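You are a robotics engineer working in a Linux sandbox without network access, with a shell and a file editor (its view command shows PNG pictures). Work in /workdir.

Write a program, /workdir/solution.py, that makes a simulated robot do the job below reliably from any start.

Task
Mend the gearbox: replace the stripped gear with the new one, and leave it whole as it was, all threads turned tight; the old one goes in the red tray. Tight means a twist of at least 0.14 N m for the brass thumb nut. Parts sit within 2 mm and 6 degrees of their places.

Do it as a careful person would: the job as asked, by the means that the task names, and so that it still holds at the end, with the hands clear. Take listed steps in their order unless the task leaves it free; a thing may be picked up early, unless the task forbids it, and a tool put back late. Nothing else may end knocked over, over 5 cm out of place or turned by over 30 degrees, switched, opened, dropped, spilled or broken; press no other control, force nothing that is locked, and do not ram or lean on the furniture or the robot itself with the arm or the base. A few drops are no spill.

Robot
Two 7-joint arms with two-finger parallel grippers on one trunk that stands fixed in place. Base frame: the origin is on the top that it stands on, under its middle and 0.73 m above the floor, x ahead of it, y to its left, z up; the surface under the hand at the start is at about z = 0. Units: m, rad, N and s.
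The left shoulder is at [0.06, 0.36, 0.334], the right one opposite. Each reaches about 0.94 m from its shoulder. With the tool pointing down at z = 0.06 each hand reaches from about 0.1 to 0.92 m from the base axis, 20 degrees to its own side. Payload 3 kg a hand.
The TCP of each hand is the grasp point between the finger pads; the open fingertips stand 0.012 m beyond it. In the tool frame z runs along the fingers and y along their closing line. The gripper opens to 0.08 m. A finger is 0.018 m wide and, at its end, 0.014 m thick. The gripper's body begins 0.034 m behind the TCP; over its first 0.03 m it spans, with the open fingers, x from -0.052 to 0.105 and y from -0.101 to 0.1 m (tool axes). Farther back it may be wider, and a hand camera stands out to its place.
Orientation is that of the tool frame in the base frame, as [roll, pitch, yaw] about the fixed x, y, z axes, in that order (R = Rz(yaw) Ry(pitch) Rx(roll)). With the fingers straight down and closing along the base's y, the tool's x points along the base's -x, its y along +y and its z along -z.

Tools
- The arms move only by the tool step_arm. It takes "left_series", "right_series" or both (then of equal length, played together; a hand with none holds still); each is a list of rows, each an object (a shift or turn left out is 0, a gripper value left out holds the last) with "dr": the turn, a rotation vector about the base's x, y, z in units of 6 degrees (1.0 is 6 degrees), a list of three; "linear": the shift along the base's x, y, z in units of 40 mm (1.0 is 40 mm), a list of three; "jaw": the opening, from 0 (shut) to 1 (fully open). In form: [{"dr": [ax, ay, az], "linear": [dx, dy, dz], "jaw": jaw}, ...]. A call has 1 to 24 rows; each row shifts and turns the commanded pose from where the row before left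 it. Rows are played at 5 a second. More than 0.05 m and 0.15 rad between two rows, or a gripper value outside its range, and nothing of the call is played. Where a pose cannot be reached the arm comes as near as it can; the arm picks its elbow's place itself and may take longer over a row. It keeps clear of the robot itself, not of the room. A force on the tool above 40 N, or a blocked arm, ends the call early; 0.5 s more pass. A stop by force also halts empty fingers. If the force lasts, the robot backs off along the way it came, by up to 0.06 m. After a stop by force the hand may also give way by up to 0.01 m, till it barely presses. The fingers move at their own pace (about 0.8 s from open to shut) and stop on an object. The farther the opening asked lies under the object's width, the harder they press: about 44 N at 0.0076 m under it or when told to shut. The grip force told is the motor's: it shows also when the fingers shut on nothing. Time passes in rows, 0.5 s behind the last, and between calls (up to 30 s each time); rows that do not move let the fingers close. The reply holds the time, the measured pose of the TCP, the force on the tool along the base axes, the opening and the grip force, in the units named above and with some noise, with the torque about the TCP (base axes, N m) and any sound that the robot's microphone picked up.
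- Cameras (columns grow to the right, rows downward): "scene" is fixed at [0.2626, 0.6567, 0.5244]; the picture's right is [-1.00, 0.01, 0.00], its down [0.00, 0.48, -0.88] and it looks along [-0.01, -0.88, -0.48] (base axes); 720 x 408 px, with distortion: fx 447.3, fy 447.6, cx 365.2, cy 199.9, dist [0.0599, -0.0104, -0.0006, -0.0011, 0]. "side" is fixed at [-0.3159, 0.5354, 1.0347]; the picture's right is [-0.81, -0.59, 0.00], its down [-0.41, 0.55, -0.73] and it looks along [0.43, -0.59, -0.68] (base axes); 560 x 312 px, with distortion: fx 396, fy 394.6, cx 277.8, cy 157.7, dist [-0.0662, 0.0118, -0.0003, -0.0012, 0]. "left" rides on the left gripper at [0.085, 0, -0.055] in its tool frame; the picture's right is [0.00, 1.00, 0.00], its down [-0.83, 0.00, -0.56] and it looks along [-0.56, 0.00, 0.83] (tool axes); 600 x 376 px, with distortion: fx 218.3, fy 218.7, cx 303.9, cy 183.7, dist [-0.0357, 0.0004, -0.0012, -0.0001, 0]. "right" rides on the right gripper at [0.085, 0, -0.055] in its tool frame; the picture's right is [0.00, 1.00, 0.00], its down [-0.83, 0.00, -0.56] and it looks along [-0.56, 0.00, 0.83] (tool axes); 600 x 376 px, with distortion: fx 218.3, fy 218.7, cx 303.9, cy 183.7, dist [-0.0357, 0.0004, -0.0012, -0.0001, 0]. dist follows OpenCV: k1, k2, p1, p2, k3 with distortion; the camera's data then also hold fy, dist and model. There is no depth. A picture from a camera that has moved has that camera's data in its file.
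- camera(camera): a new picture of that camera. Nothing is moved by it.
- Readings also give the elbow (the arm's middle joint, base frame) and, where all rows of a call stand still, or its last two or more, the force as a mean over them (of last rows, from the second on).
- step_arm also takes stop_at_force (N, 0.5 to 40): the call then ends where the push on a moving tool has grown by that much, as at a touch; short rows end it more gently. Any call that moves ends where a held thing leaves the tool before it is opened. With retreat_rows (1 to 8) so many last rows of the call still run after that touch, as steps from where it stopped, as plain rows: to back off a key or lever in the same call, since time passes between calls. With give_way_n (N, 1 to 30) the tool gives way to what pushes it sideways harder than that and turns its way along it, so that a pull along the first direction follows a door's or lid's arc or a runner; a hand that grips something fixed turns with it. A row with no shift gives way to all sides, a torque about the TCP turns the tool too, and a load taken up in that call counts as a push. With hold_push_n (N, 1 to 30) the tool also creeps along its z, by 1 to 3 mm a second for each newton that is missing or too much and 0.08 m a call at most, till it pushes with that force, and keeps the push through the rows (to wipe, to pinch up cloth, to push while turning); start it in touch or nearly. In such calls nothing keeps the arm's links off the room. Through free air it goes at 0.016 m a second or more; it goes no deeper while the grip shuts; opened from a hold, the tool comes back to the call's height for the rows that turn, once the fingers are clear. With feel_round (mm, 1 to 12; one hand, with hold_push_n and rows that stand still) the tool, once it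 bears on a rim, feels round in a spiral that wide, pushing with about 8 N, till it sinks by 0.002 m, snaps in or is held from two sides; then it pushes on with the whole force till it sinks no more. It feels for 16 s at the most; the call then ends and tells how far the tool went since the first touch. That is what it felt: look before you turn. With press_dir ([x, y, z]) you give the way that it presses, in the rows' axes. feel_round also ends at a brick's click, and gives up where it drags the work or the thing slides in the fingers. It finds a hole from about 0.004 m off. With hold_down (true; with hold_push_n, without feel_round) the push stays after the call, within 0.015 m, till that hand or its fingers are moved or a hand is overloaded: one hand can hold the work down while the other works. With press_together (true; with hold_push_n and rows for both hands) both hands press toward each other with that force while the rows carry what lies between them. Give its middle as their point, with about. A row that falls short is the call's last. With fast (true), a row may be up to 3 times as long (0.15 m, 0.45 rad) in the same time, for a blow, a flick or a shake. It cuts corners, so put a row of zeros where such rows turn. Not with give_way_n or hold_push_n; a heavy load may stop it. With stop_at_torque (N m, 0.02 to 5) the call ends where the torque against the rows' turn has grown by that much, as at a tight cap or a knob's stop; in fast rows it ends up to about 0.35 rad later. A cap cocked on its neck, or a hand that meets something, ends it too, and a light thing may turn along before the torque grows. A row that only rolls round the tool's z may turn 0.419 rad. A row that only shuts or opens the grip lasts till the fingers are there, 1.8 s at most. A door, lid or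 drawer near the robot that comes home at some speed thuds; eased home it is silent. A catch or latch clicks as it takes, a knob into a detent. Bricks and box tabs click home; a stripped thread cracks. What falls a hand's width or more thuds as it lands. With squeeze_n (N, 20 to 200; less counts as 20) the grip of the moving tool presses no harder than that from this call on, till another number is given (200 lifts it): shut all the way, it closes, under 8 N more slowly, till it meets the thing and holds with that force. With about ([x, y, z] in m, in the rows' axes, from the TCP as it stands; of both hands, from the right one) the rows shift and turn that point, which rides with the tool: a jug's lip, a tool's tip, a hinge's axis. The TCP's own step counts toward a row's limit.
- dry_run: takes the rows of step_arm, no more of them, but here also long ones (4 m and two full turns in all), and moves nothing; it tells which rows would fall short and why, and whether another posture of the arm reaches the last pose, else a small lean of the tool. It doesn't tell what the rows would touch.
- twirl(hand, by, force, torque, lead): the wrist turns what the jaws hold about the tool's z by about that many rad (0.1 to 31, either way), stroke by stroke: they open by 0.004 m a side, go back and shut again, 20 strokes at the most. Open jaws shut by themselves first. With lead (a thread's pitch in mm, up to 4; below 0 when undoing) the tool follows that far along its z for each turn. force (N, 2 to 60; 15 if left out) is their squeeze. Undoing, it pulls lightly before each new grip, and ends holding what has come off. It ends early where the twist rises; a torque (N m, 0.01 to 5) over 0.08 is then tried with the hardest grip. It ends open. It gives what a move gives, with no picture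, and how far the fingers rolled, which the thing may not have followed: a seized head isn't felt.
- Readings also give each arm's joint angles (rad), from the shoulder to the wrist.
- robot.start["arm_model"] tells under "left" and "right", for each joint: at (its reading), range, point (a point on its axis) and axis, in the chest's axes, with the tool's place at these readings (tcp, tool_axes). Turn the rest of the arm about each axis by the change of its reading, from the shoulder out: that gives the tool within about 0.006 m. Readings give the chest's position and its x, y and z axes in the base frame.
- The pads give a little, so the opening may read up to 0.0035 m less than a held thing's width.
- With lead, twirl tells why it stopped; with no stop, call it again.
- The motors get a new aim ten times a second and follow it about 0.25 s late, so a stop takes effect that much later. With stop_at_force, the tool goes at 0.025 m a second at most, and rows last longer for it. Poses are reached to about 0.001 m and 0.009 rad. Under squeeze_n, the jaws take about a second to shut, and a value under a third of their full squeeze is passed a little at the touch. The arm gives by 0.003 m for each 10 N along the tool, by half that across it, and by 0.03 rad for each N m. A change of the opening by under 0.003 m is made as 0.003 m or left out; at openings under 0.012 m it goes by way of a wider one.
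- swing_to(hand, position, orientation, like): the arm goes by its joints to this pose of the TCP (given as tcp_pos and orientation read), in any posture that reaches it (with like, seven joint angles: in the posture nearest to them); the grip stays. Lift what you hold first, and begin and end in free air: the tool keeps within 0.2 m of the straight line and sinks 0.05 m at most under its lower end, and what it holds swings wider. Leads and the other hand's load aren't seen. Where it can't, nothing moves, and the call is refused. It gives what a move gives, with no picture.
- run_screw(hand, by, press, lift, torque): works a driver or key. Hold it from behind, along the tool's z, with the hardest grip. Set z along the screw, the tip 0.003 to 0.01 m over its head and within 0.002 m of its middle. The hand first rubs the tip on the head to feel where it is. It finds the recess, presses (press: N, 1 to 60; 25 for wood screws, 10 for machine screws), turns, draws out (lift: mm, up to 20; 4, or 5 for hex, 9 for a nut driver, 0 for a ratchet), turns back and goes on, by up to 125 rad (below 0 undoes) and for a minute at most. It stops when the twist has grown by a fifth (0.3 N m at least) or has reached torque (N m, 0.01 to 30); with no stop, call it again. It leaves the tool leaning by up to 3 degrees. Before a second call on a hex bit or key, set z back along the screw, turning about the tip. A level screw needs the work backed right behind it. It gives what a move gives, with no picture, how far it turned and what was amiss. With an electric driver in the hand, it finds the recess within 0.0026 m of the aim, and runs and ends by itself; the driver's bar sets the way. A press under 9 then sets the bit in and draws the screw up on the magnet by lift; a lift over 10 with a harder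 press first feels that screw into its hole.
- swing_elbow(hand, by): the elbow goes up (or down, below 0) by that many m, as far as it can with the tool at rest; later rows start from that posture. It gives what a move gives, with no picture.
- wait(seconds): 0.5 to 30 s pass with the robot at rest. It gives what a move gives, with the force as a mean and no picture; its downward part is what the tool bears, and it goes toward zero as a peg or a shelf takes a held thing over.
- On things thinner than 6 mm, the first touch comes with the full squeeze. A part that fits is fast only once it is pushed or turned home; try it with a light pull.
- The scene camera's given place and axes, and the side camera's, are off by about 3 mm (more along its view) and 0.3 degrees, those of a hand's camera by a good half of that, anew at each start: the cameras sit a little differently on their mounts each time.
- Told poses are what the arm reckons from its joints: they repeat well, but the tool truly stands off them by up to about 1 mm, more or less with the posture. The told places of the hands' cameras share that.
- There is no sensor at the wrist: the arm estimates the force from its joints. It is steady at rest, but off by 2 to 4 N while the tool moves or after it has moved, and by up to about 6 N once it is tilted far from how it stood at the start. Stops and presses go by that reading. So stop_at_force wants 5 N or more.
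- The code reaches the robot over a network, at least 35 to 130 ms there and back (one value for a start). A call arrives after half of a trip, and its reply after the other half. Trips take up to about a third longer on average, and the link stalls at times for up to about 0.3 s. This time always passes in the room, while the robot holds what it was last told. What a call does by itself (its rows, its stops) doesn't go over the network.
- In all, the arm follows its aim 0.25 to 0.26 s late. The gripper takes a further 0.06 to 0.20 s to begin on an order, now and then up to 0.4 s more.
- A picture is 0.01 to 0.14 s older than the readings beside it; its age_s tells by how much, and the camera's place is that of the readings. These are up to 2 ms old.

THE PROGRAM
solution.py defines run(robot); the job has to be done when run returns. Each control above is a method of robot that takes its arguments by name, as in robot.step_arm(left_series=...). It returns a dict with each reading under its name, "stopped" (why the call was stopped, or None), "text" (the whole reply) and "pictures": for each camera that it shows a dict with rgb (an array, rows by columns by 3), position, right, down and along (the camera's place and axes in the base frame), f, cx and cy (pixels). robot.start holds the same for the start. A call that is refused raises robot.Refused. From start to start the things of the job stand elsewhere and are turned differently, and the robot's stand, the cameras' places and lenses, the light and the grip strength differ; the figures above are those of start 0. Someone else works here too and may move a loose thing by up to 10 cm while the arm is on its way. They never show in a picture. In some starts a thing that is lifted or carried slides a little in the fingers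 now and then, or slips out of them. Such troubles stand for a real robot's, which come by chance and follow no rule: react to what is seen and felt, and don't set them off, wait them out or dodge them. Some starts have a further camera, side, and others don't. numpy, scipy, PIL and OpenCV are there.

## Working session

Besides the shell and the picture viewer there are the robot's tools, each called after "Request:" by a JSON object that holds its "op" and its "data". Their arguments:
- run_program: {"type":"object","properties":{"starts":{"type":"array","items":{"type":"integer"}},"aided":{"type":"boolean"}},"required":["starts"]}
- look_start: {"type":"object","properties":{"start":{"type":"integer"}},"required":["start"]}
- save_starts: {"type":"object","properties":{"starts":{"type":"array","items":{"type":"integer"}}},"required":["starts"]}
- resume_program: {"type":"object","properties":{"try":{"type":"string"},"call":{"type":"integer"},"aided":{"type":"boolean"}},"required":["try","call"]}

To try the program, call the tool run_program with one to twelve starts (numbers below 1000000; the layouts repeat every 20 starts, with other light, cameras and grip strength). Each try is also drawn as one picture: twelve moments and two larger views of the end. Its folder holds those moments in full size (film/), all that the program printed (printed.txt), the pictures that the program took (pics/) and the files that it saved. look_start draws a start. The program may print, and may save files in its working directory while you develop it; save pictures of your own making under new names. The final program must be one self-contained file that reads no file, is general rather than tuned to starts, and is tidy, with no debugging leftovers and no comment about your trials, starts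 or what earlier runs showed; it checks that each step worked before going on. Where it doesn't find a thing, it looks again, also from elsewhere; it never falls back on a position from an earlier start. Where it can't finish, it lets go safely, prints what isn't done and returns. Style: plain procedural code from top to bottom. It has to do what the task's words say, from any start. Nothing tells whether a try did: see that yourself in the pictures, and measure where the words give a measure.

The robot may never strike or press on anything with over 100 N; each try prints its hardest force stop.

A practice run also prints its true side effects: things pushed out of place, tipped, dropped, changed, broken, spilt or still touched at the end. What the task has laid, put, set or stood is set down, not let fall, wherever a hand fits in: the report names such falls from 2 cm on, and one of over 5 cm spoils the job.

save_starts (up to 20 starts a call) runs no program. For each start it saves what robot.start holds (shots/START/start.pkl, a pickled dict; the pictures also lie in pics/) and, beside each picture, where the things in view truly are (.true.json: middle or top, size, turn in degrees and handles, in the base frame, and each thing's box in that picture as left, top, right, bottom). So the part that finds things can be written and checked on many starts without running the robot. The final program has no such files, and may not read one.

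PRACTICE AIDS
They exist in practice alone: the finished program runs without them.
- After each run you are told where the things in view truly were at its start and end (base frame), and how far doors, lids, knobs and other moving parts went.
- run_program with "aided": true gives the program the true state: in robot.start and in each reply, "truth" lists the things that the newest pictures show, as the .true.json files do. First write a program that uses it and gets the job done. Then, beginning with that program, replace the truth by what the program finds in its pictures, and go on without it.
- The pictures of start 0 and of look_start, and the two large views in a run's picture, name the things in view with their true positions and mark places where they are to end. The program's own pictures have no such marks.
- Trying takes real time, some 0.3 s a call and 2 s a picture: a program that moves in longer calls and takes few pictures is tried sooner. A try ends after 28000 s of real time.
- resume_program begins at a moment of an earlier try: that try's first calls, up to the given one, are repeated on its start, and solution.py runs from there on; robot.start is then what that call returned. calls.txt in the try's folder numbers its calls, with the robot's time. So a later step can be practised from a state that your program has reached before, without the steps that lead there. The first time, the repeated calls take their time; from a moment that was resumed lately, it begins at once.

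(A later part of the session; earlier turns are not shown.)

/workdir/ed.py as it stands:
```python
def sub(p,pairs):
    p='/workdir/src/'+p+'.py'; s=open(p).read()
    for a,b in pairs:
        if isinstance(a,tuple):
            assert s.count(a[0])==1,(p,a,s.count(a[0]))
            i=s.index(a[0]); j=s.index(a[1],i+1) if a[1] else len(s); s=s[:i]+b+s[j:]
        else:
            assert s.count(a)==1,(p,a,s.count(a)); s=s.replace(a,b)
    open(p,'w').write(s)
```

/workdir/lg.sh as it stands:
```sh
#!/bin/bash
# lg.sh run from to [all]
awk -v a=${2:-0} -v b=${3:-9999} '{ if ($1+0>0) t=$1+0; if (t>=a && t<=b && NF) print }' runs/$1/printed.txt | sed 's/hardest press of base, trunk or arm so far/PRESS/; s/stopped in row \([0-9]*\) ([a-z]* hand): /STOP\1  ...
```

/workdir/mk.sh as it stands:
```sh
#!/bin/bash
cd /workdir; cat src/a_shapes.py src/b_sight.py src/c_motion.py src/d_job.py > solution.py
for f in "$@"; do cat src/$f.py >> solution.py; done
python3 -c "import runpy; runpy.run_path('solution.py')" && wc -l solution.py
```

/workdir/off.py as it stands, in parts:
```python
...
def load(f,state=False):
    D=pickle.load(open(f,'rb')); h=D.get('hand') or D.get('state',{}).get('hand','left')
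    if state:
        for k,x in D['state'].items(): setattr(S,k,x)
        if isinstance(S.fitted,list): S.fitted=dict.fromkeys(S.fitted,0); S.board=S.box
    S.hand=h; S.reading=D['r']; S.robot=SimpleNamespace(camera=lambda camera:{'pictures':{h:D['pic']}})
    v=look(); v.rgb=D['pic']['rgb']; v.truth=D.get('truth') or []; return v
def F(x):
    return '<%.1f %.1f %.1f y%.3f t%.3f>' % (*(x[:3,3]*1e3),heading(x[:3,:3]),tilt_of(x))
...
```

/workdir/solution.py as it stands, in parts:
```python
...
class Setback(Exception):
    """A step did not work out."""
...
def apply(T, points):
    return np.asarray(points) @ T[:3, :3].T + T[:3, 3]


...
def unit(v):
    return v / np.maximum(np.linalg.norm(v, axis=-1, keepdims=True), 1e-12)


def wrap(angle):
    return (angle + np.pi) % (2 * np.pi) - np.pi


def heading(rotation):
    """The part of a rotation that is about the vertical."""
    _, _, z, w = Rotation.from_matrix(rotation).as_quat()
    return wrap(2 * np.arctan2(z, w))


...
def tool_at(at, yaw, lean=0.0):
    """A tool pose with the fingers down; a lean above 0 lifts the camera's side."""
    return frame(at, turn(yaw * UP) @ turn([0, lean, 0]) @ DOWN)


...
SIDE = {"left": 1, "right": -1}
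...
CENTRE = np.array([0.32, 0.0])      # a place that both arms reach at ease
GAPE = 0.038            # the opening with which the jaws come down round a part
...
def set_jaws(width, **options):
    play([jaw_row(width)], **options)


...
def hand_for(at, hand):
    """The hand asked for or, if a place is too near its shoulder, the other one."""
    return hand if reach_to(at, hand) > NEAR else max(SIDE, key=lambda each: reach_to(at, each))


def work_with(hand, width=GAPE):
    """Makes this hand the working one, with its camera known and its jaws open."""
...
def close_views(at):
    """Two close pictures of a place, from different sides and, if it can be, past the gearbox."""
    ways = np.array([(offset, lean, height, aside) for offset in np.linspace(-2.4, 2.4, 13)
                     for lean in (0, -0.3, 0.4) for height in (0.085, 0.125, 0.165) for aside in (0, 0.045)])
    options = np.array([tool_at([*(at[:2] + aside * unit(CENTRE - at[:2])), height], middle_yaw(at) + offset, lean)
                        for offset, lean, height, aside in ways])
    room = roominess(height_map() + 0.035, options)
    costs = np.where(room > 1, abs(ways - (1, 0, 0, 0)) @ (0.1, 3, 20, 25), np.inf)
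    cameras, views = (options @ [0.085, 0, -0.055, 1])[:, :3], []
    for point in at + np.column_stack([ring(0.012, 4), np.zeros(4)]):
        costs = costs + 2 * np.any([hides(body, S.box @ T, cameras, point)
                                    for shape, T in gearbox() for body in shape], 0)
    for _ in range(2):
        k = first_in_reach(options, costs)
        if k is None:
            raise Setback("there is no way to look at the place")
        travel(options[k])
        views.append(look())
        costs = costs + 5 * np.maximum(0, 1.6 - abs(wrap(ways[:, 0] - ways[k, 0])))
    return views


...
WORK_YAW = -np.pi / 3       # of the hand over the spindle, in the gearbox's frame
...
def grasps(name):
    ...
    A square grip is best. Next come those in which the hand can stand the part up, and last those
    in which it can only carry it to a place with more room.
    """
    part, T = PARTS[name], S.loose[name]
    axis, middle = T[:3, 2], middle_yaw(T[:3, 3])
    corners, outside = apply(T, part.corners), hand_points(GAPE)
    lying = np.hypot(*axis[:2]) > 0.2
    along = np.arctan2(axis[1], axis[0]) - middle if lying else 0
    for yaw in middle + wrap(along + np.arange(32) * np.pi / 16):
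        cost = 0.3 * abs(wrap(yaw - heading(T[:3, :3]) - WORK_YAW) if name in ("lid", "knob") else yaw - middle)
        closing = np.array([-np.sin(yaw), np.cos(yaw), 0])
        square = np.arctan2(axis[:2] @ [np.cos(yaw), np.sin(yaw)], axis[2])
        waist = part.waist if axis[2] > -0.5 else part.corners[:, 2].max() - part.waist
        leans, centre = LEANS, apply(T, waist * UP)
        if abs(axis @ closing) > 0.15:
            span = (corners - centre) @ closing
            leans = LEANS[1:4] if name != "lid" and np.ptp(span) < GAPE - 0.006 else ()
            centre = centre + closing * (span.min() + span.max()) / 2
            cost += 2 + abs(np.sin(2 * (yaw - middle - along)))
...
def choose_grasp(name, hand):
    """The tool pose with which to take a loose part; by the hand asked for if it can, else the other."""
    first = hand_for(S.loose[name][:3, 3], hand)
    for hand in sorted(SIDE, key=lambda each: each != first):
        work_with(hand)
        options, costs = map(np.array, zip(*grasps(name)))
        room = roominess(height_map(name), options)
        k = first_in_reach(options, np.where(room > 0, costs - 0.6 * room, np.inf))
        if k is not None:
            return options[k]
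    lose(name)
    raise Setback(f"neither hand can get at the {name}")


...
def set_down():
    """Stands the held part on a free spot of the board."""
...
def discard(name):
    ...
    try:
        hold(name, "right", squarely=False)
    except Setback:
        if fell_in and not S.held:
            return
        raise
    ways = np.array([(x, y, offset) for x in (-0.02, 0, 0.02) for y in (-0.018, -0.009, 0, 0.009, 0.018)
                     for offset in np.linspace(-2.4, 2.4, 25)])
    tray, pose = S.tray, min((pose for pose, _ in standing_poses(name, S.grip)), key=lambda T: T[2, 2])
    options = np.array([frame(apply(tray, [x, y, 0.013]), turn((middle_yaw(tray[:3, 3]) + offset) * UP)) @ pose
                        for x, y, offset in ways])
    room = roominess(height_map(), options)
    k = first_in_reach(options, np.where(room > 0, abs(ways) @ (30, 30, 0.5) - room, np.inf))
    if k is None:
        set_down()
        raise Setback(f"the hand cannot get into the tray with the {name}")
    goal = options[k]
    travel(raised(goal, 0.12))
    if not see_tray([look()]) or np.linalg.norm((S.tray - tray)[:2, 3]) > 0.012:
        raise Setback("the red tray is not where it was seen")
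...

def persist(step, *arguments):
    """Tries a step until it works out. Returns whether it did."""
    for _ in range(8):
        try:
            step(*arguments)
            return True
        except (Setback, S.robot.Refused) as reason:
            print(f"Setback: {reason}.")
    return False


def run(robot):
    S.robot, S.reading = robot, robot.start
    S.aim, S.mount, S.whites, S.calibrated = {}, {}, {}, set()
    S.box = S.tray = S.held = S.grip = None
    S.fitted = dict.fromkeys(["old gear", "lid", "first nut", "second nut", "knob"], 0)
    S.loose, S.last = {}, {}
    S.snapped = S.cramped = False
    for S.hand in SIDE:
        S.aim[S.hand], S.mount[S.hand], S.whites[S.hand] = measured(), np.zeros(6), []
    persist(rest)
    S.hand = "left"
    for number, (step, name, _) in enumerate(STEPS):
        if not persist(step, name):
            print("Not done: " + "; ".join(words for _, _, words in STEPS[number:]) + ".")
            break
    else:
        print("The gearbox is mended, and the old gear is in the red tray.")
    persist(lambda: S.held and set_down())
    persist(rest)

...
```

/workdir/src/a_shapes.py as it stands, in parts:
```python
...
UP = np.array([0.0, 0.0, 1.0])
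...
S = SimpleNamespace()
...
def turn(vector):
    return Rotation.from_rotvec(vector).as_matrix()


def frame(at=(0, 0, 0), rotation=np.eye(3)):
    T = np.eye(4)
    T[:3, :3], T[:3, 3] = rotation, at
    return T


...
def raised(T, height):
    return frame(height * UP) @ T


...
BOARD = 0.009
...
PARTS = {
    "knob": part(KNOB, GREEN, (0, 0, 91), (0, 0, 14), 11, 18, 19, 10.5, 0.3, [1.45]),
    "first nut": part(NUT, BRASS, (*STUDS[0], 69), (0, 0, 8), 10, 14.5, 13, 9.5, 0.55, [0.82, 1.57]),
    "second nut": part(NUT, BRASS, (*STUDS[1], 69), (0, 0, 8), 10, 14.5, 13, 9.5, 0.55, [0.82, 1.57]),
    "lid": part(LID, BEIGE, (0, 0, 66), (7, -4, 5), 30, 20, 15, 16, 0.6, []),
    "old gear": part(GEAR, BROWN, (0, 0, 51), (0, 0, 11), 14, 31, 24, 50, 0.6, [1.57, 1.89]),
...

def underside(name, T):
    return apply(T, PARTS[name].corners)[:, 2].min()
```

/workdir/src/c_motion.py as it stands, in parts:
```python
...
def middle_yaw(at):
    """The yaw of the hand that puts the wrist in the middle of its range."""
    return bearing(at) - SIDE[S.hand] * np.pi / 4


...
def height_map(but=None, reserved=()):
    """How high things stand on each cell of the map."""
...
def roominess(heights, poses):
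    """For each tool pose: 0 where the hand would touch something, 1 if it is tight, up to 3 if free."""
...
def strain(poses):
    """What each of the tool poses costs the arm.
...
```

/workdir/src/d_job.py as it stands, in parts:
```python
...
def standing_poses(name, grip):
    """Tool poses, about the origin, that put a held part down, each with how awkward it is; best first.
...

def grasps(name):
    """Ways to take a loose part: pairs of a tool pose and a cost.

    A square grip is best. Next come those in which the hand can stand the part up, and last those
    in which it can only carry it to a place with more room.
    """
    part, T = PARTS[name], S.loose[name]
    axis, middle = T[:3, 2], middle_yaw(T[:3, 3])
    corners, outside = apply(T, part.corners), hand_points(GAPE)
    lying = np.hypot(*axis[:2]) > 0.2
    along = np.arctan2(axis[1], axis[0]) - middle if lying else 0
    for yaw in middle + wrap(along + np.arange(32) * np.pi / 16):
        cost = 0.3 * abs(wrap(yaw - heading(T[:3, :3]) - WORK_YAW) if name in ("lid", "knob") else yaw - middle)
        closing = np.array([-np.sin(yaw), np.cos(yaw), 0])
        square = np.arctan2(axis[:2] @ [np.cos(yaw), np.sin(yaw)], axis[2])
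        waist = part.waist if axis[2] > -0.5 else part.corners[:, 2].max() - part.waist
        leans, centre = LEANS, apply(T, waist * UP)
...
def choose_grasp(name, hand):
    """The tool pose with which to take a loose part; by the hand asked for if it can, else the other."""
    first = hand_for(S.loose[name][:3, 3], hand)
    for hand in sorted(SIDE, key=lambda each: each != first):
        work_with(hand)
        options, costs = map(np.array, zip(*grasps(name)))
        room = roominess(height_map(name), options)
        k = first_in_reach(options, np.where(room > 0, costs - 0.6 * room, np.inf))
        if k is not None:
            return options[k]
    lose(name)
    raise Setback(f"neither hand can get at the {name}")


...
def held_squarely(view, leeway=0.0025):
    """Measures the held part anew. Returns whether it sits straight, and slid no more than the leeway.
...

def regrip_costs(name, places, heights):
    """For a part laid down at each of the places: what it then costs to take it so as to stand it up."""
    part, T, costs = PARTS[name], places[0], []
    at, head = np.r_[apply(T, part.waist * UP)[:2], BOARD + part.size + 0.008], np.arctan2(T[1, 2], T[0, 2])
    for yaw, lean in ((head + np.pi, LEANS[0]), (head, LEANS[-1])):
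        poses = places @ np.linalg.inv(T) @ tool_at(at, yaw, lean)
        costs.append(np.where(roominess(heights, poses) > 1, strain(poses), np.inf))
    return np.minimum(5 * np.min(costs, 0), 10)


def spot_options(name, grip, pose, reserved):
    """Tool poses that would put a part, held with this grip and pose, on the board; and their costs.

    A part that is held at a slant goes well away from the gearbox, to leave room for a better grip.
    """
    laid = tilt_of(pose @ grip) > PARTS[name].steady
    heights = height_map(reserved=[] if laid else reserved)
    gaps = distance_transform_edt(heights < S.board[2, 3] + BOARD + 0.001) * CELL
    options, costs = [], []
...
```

```bash
cd /workdir && cat src/y_toss.py; cat src/z_debug.py; cat off.py
```

```text
# ================================================================ practice-only: drop parts, then recover them
_rng = np.random.default_rng()
_tossed = set()
def toss(key):
    name, n = key.rsplit('#', 1)
    if key not in _tossed:
        hold(name, "left")
        _tossed.add(key)
        at = apply(S.board, [_rng.uniform(-0.04, 0.06), _rng.uniform(-0.26, -0.16), _rng.uniform(0.10, 0.14)])
        lean = _rng.choice([0.0, 0.5, 0.75, 0.75])
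        yaw = _rng.uniform(-0.4, 0.4) if lean else middle_yaw(at)
        travel(tool_at(at, yaw, lean))
        S.held = None
        v = _rng.uniform(-1, 1, 2) * (0.012, 0.02)
        play([row([*v, 0]), {**row([*v, 0]), "jaw": 0.6}, row([*v, 0]), row([*v, 0])])
        S.reading = S.robot.wait(seconds=2)
        S.last[name] = np.r_[measured()[:2, 3], 0.02]
        print('%6.1f' % S.reading['time_s'], 'TOSSED', name, 'lean', lean, np.round(S.last[name], 3))
    hold(name, "left")
    print('%6.1f' % S.reading['time_s'], 'RECOVERED', name)
    set_down()
STEPS = STEPS[:3] + tuple((toss, f'{name}#{n}', f'toss {name}') for n in range(2) for name in ('first nut', 'knob', 'new gear'))
_persist0 = persist
def persist(step, *a):
    if step is not toss: return _persist0(step, *a)
    for _ in range(4):
        try:
            step(*a); return True
        except (Setback, S.robot.Refused) as reason:
            print(f"Setback: {reason}.")
    print('GAVE UP', a)
    return not S.held


# ================================================================ practice-only logging
import pickle as _pk, time as _tm, traceback as _tb
_D = SimpleNamespace(depth=0, n=0, truth=[])
def _f(x):
    if isinstance(x, np.ndarray) and x.shape == (4, 4):
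        R = x[:3, :3] if x[2, 2] > -0.3 else x[:3, :3] @ DOWN
        return '<%.1f %.1f %.1f y%.3f t%.3f%s>' % (*(x[:3, 3] * 1e3), heading(R), np.arccos(np.clip(R[2, 2], -1, 1)), '' if x[2, 2] > -0.3 else 'v')
    if isinstance(x, (float, np.floating)): return '%.4g' % x
    if isinstance(x, (tuple, list)): return '(' + ' '.join(_f(a) for a in x[:6]) + ')'
    if isinstance(x, np.ndarray): return str(np.round(x * 1e3, 1).tolist()) if x.size < 8 else '[]'
    if isinstance(x, SimpleNamespace): return '#%s' % getattr(x, 'n', '')
    return str(x)[:40]
def _log(*a): print('%6.1f' % S.reading['time_s'], '.' * _D.depth, *a, flush=True)
def _wrap(name, enter=True, nargs=3):
    g = globals()
    if name not in g: return
    f = g[name]
    def w(*a, **k):
        if enter: _log(name, *[_f(x) for x in a[:nargs]])
        _D.depth += 1; t = _tm.process_time()
        try: r = f(*a, **k)
        finally: _D.depth -= 1
        t = _tm.process_time() - t
        if r is not None or not enter: _log(name, *([] if enter else [_f(x) for x in a[:nargs]]), '->', _f(r), 'cpu %.1f' % t if t > 1 else '')
        return r
    g[name] = w
_look = look
def look():
    real = S.robot.camera; got = {}
    class R:
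        def camera(self, **k): got['r'] = real(**k); return got['r']
    robot, S.robot = S.robot, R()
    try: v = _look()
    finally: S.robot = robot
    _D.n += 1; v.n = _D.n; T = got['r'].get('truth') or []; _D.truth = T
    st = {k: getattr(S, k, None) for k in ('hand', 'box', 'tray', 'held', 'grip', 'fitted', 'loose', 'mount', 'back', 'board', 'whites', 'last')}
    _pk.dump(dict(pic=got['r']['pictures'][S.hand], r={k: x for k, x in S.reading.items() if k not in ('pictures', 'truth')}, truth=T, state=st), open('v%03d.pkl' % _D.n, 'wb'))
    short = lambda t: '%s%s y%s t%s' % (t['name'].split()[-1] if 'strip' not in t['name'] else 'old', [round(c * 1e3) for c in t['centre']], t.get('yaw'), t.get('tilt'))
    near = [short(t) for t in T if 'centre' in t and any(k in t['name'] for k in ('gear', 'nut', 'knob')) and 'leaf' not in t['name'] and np.linalg.norm(np.array(t['centre']) - v.tool[:3, 3]) < 0.075]
    _log('look', v.n, _f(v.tool), 'w %.1f' % (opening() * 1e3), 'held %s %s' % (S.held, _f(v.tool @ S.grip)) if S.held else '', *near)
    return v
_locate = locate
def locate(views, pieces, T, spread, *a, **k):
    r = _locate(views, pieces, T, spread, *a, **k)
    if not getattr(_D, 'quiet', 0): _log('  fit', _f(T), '->', _f(r), _f(S.mount[S.hand]) if k.get('calibrate') else '')
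    return r
_recognise = recognise
def recognise(*a):
    _D.quiet = 1
    try: r = _recognise(*a)
    finally: _D.quiet = 0
    _log('  recognise', a[1], _f(a[2]), '->', _f(r)); return r
_play = play
def play(rows, **k):
    try: return _play(rows, **k)
    finally:
        r = S.reading; x = [l[:130] for l in r['text'].split('\n') if not l.startswith(('left_', 'right_', 'left joints', 'right joints', 'chest', 'time_s', 'stops so far', 'hardest press', 'head pan'))]
        if x or _D.verbose: _log('    play', len(rows), _f(measured()), 'lag %.1f' % (1e3 * (measured()[2, 3] - S.aim[S.hand][2, 3])), 'F', r[S.hand + '_contact_force'], 'M', twist(), 'w %.1f' % (opening() * 1e3), r[S.hand + '_finger_force'], *x)
_D.verbose = 0
def _loud(name):
    g = globals()
    if name not in g: return
    f = g[name]
    def w(*a, **k):
        _D.verbose += 1
        try: return f(*a, **k)
        finally: _D.verbose -= 1
    g[name] = w
for _n in 'work_in press_knob tighten screw_down take_off stand'.split(): _loud(_n)
for _n in 'find_gearbox calibrate find_tray search inspect take_off pick set_down unscrew thread_on work_in sink feel_for_pin press_knob screw_down tighten stand rest check_seated'.split(): _wrap(_n)
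for _n in 'choose_grasp choose_spot blobs held_squarely still_there in_reach see_tray'.split(): _wrap(_n, False)
_persist = persist
def persist(step, *name):
    _log('=====', step.__name__, *name); return _persist(step, *name)
_straighten = swing
def swing(g):
    a = S.reading[S.hand + '_joint angles']; r = _straighten(g); b = S.reading[S.hand + '_joint angles']
    _log('swing', r, a, '->', b, *[l[:90] for l in S.reading['text'].split('\n') if 'leant' in l or 'stopped' in l]); return r
_run = run
def run(robot):
    try: _run(robot)
    except Exception:
        _tb.print_exc(); raise
    finally: print('\n'.join([' ' * 150] * 12))
"""offline helpers: exec the clean sources, load saved views"""
import pickle,glob,sys,time
exec(''.join(open(f'/workdir/src/{f}.py').read() for f in ('a_shapes','b_sight','c_motion','d_job')))
np.set_printoptions(suppress=True,precision=2,linewidth=160)
S.mount={'left':np.zeros(6),'right':np.zeros(6)}; S.box=S.tray=S.held=S.grip=None; S.loose={}; S.fitted=dict.fromkeys(["old gear","lid","first nut","second nut","knob"],0); S.whites={'left':[],'right':[]}; S.last={}; S.hand='left'; S.back=0.371; S.calibrated=set()
def load(f,state=False):
    D=pickle.load(open(f,'rb')); h=D.get('hand') or D.get('state',{}).get('hand','left')
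    if state:
        for k,x in D['state'].items(): setattr(S,k,x)
        if isinstance(S.fitted,list): S.fitted=dict.fromkeys(S.fitted,0); S.board=S.box
    S.hand=h; S.reading=D['r']; S.robot=SimpleNamespace(camera=lambda camera:{'pictures':{h:D['pic']}})
    v=look(); v.rgb=D['pic']['rgb']; v.truth=D.get('truth') or []; return v
def F(x):
    return '<%.1f %.1f %.1f y%.3f t%.3f>' % (*(x[:3,3]*1e3),heading(x[:3,:3]),tilt_of(x))
def draw(v,pieces,at=None,half=55,sc=5,blockers=()):
    im=cv2.resize((255*(v.rgb[...,::-1]/255.)**0.7).astype(np.uint8),None,fx=sc,fy=sc,interpolation=cv2.INTER_CUBIC)
    if pieces:
        for q in project(v,outline(v,pieces,blockers)[0]): cv2.circle(im,tuple(np.round((q+0.5)*sc-0.5).astype(int)),1,(0,0,255),-1)
    if at is not None:
        c=np.clip(project(v,np.array(at)),half,np.array([600,376])-half); a=((c-half)*sc).astype(int); im=im[a[1]:a[1]+2*half*sc,a[0]:a[0]+2*half*sc]
    return im[::-1,::-1].copy()
def sheet(ims,cols,f='/tmp/a.png'):
    ims=list(ims)+[0*ims[0]]*(-len(ims)%cols); cv2.imwrite(f,np.vstack([np.hstack(ims[i:i+cols]) for i in range(0,len(ims),cols)]))
TN={'lid':'gearbox lid','knob':'swing knob','new gear':'gear','old gear':'stripped gear','first nut':'brass thumb nut','second nut':'brass thumb nut'}
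def true_poses(v,name):
    out=[]
    for t in v.truth:
        if t['name']==TN[name] and 'centre' in t:
            c=np.array(t['centre']); R=turn(np.radians((t.get('yaw') or 0)+90)*UP)
            off={'lid':[0.010,-0.011,0.0105],'knob':[0,0,0.0128],'new gear':[0,0,0.016],'old gear':[0,0,0.016]}.get(name,[0,0,0.007])
            out.append((frame(c-R@off,R),t.get('tilt') or 0))
    return out
def sil(v,name,T):
    mask=np.zeros(v.tint.shape[:2],np.uint8)
    for body in PARTS[name].shape: cv2.fillConvexPoly(mask, cv2.convexHull(np.clip(project(v, apply(T, body.corners)),-1000,2000).astype(np.int32)), 1)
    return mask
```

```bash
cd /workdir && python3 - <<'EOF'
exec(open('/workdir/ed.py').read())
sub('d_job',[
('''def grasps(name):
    """Ways to take a loose part: pairs of a tool pose and a cost.

    A square grip is best. Next come those in which the hand can stand the part up, and last those
    in which it can only carry it to a place with more room.
    """
    part, T = PARTS[name], S.loose[name]
    axis, middle = T[:3, 2], middle_yaw(T[:3, 3])
''','''def grasps(name, T):
    """Ways to take a part that rests at T: pairs of a tool pose and a cost.

    A square grip is best. Next come those in which the hand can stand the part up, and last, at a
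    cost of over 10, those in which it can only carry it to a place with more room.
    """
    part, axis, middle = PARTS[name], T[:3, 2], middle_yaw(T[:3, 3])
'''),
('zip(*grasps(name)))','zip(*grasps(name, S.loose[name])))'),
(('def regrip_costs(','def spot_options('),'''def regrip_costs(name, places, heights):
    """For a part laid down at each of the places: what it then costs to take it so as to stand it up."""
    T, total = places[0], 0
    for tilt in PARTS[name].lying:
        lying = frame(T[:3, 3], turn(np.arctan2(T[1, 2], T[0, 2]) * UP) @ turn([0, tilt, 0]))
        lying = raised(lying, underside(name, T) - underside(name, lying))
        least = np.full(len(places), 2.0)
        for tool, cost in grasps(name, lying):
            if cost < 10:
                poses = places @ np.linalg.inv(T) @ tool
                least = np.minimum(least, np.where(roominess(heights, poses) > 1, strain(poses), np.inf))
        total = total + 4 * least
    return total


'''),
])
s=open('src/a_shapes.py').read()
s=s.replace('}\n\n\n\ndef underside(name, T):\n','}\n\n\ndef underside(name, T):\n    """The height of the lowest point of a part at T."""\n').rstrip('\n')+'\n\n\n'
open('src/a_shapes.py','w').write(s)
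EOF
grep -n "def spot_options" -B3 src/d_job.py; ./lg.sh 035_start46 860 890 | cut -c1-170 | head -30
```

```text
348-    return total
349-
350-
351:def spot_options(name, grip, pose, reserved):
 862.7 . choose_grasp new gear left -> <274.0 -165.6 22.4 y-2.654 t0.000v> 
 872.1 . look 106 <273.2 -164.5 82.6 y-2.651 t0.004v> w 38.3 gear[267, -169, 20] y-47.0 t106
 872.1 .. fit <253.6 -176.4 24.2 y0.490 t1.858> -> (<253.8 -176.5 24.3 y0.492 t1.858> 0.7377) 
 872.1 . still_there new gear #106 -> True 
 875.6 . look 107 <274.1 -165.1 22.2 y-2.651 t0.004v> w 38.3 gear[267, -169, 20] y-47.0 t106 nut[338, -193, 16] y176.0 t0
 875.6 .. fit <253.8 -176.5 24.3 y0.492 t1.858> -> (<254.1 -176.6 24.5 y0.502 t1.858> 0.7335) 
 875.6 . still_there new gear #107 -> True 
 878.0 look 108 <273.8 -165.1 42.4 y-2.651 t0.004v> w 12.9 held new gear <253.3 -176.0 44.4 y0.492 t1.858> gear[267, -169, 40] y-47.0 t106 nut[338, -193, 16] y176.0 t0
 878.0 . fit <253.3 -176.0 44.4 y0.492 t1.858> -> (<253.8 -176.1 44.4 y0.492 t1.843> 0.8148) 
 878.0 . fit <253.3 -176.0 40.4 y0.492 t1.858> -> (<253.3 -176.1 40.6 y0.492 t1.840> 0.3071) 
 878.0 . fit <253.3 -176.0 37.4 y0.492 t1.858> -> (<253.3 -176.0 37.4 y0.492 t1.856> 0.2854) 
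 878.0 held_squarely #108 -> False 
 878.0 set_down
 878.0 . choose_spot -> <267.1 -165.9 28.4 y-2.575 t0.350v> cpu 2.5
 885.6 . look 109 <266.5 -165.8 98.7 y-2.577 t0.351v> w 12.9 held new gear <248.0 -177.9 92.8 y0.562 t1.494> gear[261, -170, 94] y-62.0 t86
 885.6 .. fit <248.0 -177.9 92.8 y0.562 t1.494> -> (<248.1 -177.7 92.9 y0.562 t1.491> 0.8464) 
 885.6 .. fit <249.1 -177.1 89.0 y0.562 t1.494> -> (<249.1 -177.2 89.2 y0.562 t1.497> 0.291) 
 885.6 .. fit <250.0 -176.6 86.2 y0.562 t1.494> -> (<249.9 -176.6 86.5 y0.562 t1.479> 0.2271) 
 885.6 . held_squarely #109 -> False 
 885.6 .. fit <337.6 -193.1 8.6 y0.355 t0.000> -> (<338.3 -192.6 8.6 y0.355 t0.000> 0.5735) 
 885.6 . still_there first nut #109 -> True 
 885.6 .. fit <338.2 -74.4 8.6 y0.062 t0.000> -> (<338.3 -74.3 8.6 y0.061 t0.000> 0.6731) 
 885.6 . still_there knob #109 -> True 
 885.6 . stand <267.1 -165.9 28.3 y-2.575 t0.350v>
```

```bash
cd /workdir && cat > /tmp/g4.py <<'EOF'
exec(open('/workdir/off.py').read())
v=load('/workdir/runs/035_start46/v108.pkl',True); S.cramped=False
held_squarely(v)
name=S.held
for pose,awk in standing_poses(name,S.grip)[::3][:2]:
    t=time.time(); options,costs=spot_options(name,S.grip,pose,[]); costs=costs+strain(options)
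    print('awk',awk,'t',time.time()-t)
    for k in np.argsort(costs)[:4]:
        P=options[k]@S.grip; print(F(P),'head',np.degrees(np.arctan2(P[1,2],P[0,2])).round(),costs[k].round(2), regrip_costs(name,P[None],height_map()))
    P=options[costs.argmin()]@S.grip
    for tilt in PARTS[name].lying:
        L=frame(P[:3,3], turn(np.arctan2(P[1,2],P[0,2])*UP)@turn([0,tilt,0])); L=raised(L,underside(name,P)-underside(name,L))
        o,c=map(np.array,zip(*grasps(name,L))); r=roominess(height_map(),o); c2=np.where(r>0,c-0.6*r,np.inf)+strain(o)
        print(' tilt',tilt,'n stand-up',(c<10).sum(),'best',c2.min().round(2),c[c2.argmin()].round(2),'lean',np.arcsin(o[c2.argmin()][2,0]).round(2))
for name in ('knob','first nut','new gear'):
  for tilt in PARTS[name].lying:
    L=frame([0.25,-0.2,0],turn([0,tilt,0])); L=raised(L,BOARD-underside(name,L))
    o,c=map(np.array,zip(*grasps(name,L))); print(name,tilt,[(round(float(np.arcsin(a[2,0])),2),round(float(b),1)) for a,b in zip(o,c) if b<10.4])
EOF
python3 /tmp/g4.py
```

```text
awk 1.5398480458046084 t 5.3794965744018555
<248.6 -178.0 22.5 y3.064 t1.495> head 176.0 -0.78 [0.]
<263.6 -178.0 22.5 y3.089 t1.495> head 177.0 -0.7 [0.]
<248.6 -163.0 22.5 y3.073 t1.495> head 176.0 -0.7 [0.]
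<263.6 -178.0 22.5 y-2.916 t1.495> head -167.0 -0.68 [0.16]
 tilt 1.57 n stand-up 6 best 3.28 5.08 lean 0.75
 tilt 1.89 n stand-up 1 best 4.88 6.68 lean 0.75
awk 1.6201517441206545 t 5.56146764755249
<248.6 -178.0 22.8 y3.064 t1.595> head 176.0 -0.87 [0.]
<248.6 -178.0 22.8 y2.786 t1.595> head 160.0 -0.79 [0.]
<263.6 -178.0 22.8 y3.089 t1.595> head 177.0 -0.79 [0.]
<248.6 -163.0 22.8 y3.073 t1.595> head 176.0 -0.79 [0.]
 tilt 1.57 n stand-up 6 best 3.28 5.08 lean 0.75
 tilt 1.89 n stand-up 1 best 4.88 6.68 lean 0.75
knob 1.45 [(0.75, 4.7), (-0.45, 6.0), (-0.3, 6.8)]
first nut 0.82 [(0.0, 5.7), (0.3, 4.4), (0.55, 3.9), (0.75, 4.0), (0.0, 5.8), (0.3, 4.7), (0.55, 4.7), (0.75, 4.8), (0.0, 8.8), (0.3, 8.1), (0.0, 9.3), (0.3, 9.0), (0.3, 9.7), (-0.3, 9.4), (0.0, 9.3), (-0.3, 8.7), (0.0, 8.6), (0.3, 9.8), (-0.3, 7.7), (0.0, 7.8), (0.3, 9.2), (-0.45, 4.3), (-0.3, 4.3), (0.0, 4.7), (0.3, 6.2), (-0.45, 3.6), (-0.3, 3.5), (0.0, 4.4), (0.3, 6.1), (-0.45, 4.2), (-0.3, 4.1), (0.0, 4.5), (0.3, 6.1), (-0.3, 7.5), (0.0, 7.6), (0.3, 8.9), (-0.3, 8.3), (0.0, 8.3), (0.3, 9.5), (-0.3, 9.0), (0.0, 8.8), (0.3, 9.2), (0.0, 9.0), (0.3, 8.6), (0.0, 8.5), (0.3, 7.8), (0.0, 5.7), (0.3, 4.6), (0.55, 4.5), (0.75, 4.6)]
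first nut 1.57 [(0.75, 5.8), (-0.3, 9.7), (-0.45, 6.2), (-0.3, 7.0), (-0.3, 9.5)]
new gear 1.57 [(0.55, 6.2), (0.75, 5.3), (-0.3, 9.5), (-0.45, 6.2), (-0.3, 6.9), (-0.3, 9.4)]
new gear 1.89 [(0.75, 6.9)]
```

```bash
cd /workdir && python3 - <<'EOF'
exec(open('/workdir/ed.py').read())
sub('d_job',[('            if cost < 10:\n','            if cost < 10 and abs(tool[:3, 1] @ lying[:3, 2]) < 0.01:\n')])
EOF
python3 /tmp/g4.py | head -8; ./mk.sh; awk 'length>110 {print FILENAME": "FNR": "length}' src/[a-d]_*.py
```

```text
awk 1.5398480458046084 t 4.214621305465698
<248.6 -178.0 22.5 y3.064 t1.495> head 176.0 -0.78 [0.]
<263.6 -178.0 22.5 y3.089 t1.495> head 177.0 -0.7 [0.]
<248.6 -163.0 22.5 y3.073 t1.495> head 176.0 -0.7 [0.]
<263.6 -178.0 22.5 y-2.916 t1.495> head -167.0 -0.68 [0.16]
 tilt 1.57 n stand-up 6 best 3.28 5.08 lean 0.75
 tilt 1.89 n stand-up 1 best 4.88 6.68 lean 0.75
awk 1.6201517441206545 t 4.172008991241455
1609 solution.py
src/d_job.py: 87: 115
src/d_job.py: 254: 112
src/d_job.py: 683: 111
```

```bash
cd /workdir && python3 - <<'EOF'
exec(open('/workdir/ed.py').read())
sub('d_job',[
('''    options = np.array([tool_at([*(at[:2] + aside * unit(CENTRE - at[:2])), height], middle_yaw(at) + offset, lean)
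                        for offset, lean, height, aside in ways])
''','''    inward = unit(CENTRE - at[:2])
    options = np.array([tool_at([*(at[:2] + aside * inward), height], middle_yaw(at) + offset, lean)
                        for offset, lean, height, aside in ways])
'''),
('''    for yaw in middle + wrap(along + np.arange(32) * np.pi / 16):
        cost = 0.3 * abs(wrap(yaw - heading(T[:3, :3]) - WORK_YAW) if name in ("lid", "knob") else yaw - middle)
''','''    best_yaw = heading(T[:3, :3]) + WORK_YAW if name in ("lid", "knob") else middle
    for yaw in middle + wrap(along + np.arange(32) * np.pi / 16):
        cost = 0.3 * abs(wrap(yaw - best_yaw))
'''),
('''    first = hand_for(S.loose[name][:3, 3], hand)
    for hand in sorted(SIDE, key=lambda each: each != first):
        work_with(hand)
        options, costs = map(np.array, zip(*grasps(name, S.loose[name])))
''','''    first = hand_for(S.loose[name][:3, 3], hand)
    for hand in sorted(SIDE, key=lambda each: each != first):
        work_with(hand)
        ways = list(grasps(name, S.loose[name]))
        if not ways:
            break
        options, costs = map(np.array, zip(*ways))
'''),
('''    tray, pose = S.tray, min((pose for pose, _ in standing_poses(name, S.grip)), key=lambda T: T[2, 2])
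    options = np.array([frame(apply(tray, [x, y, 0.013]), turn((middle_yaw(tray[:3, 3]) + offset) * UP)) @ pose
                        for x, y, offset in ways])
''','''    poses = [pose for pose, _ in standing_poses(name, S.grip)]
    if not poses:
        raise Setback(f"the {name} sits too deep in the fingers to be set down")
    tray, pose, middle = S.tray, min(poses, key=lambda T: T[2, 2]), middle_yaw(S.tray[:3, 3])
    options = np.array([frame(apply(tray, [x, y, 0.013]), turn((middle + offset) * UP)) @ pose
                        for x, y, offset in ways])
'''),
('''def persist(step, *arguments):
''','''def empty_hand():
    if S.held:
        set_down()
    set_jaws(GAPE)


def persist(step, *arguments):
'''),
('    persist(lambda: S.held and set_down())\n','    persist(empty_hand)\n'),
])
EOF
./mk.sh; awk 'length>110 {print FILENAME": "FNR": "length}' solution.py; grep -n "^$" solution.py | awk -F: '{if($1==p+1)c++; else c=1; if(c>2)print "3 blanks at",$1; p=$1}'; grep -n -B2 "^# -----" solution.py | grep -v "^--$" | awk 'NR%3!=0 && $0 !~ /^[0-9]+-$/'; grep -n -i "truth\|open(\|pickle\|debug\|start [0-9]" solution.py
```

```text
1623 solution.py
```

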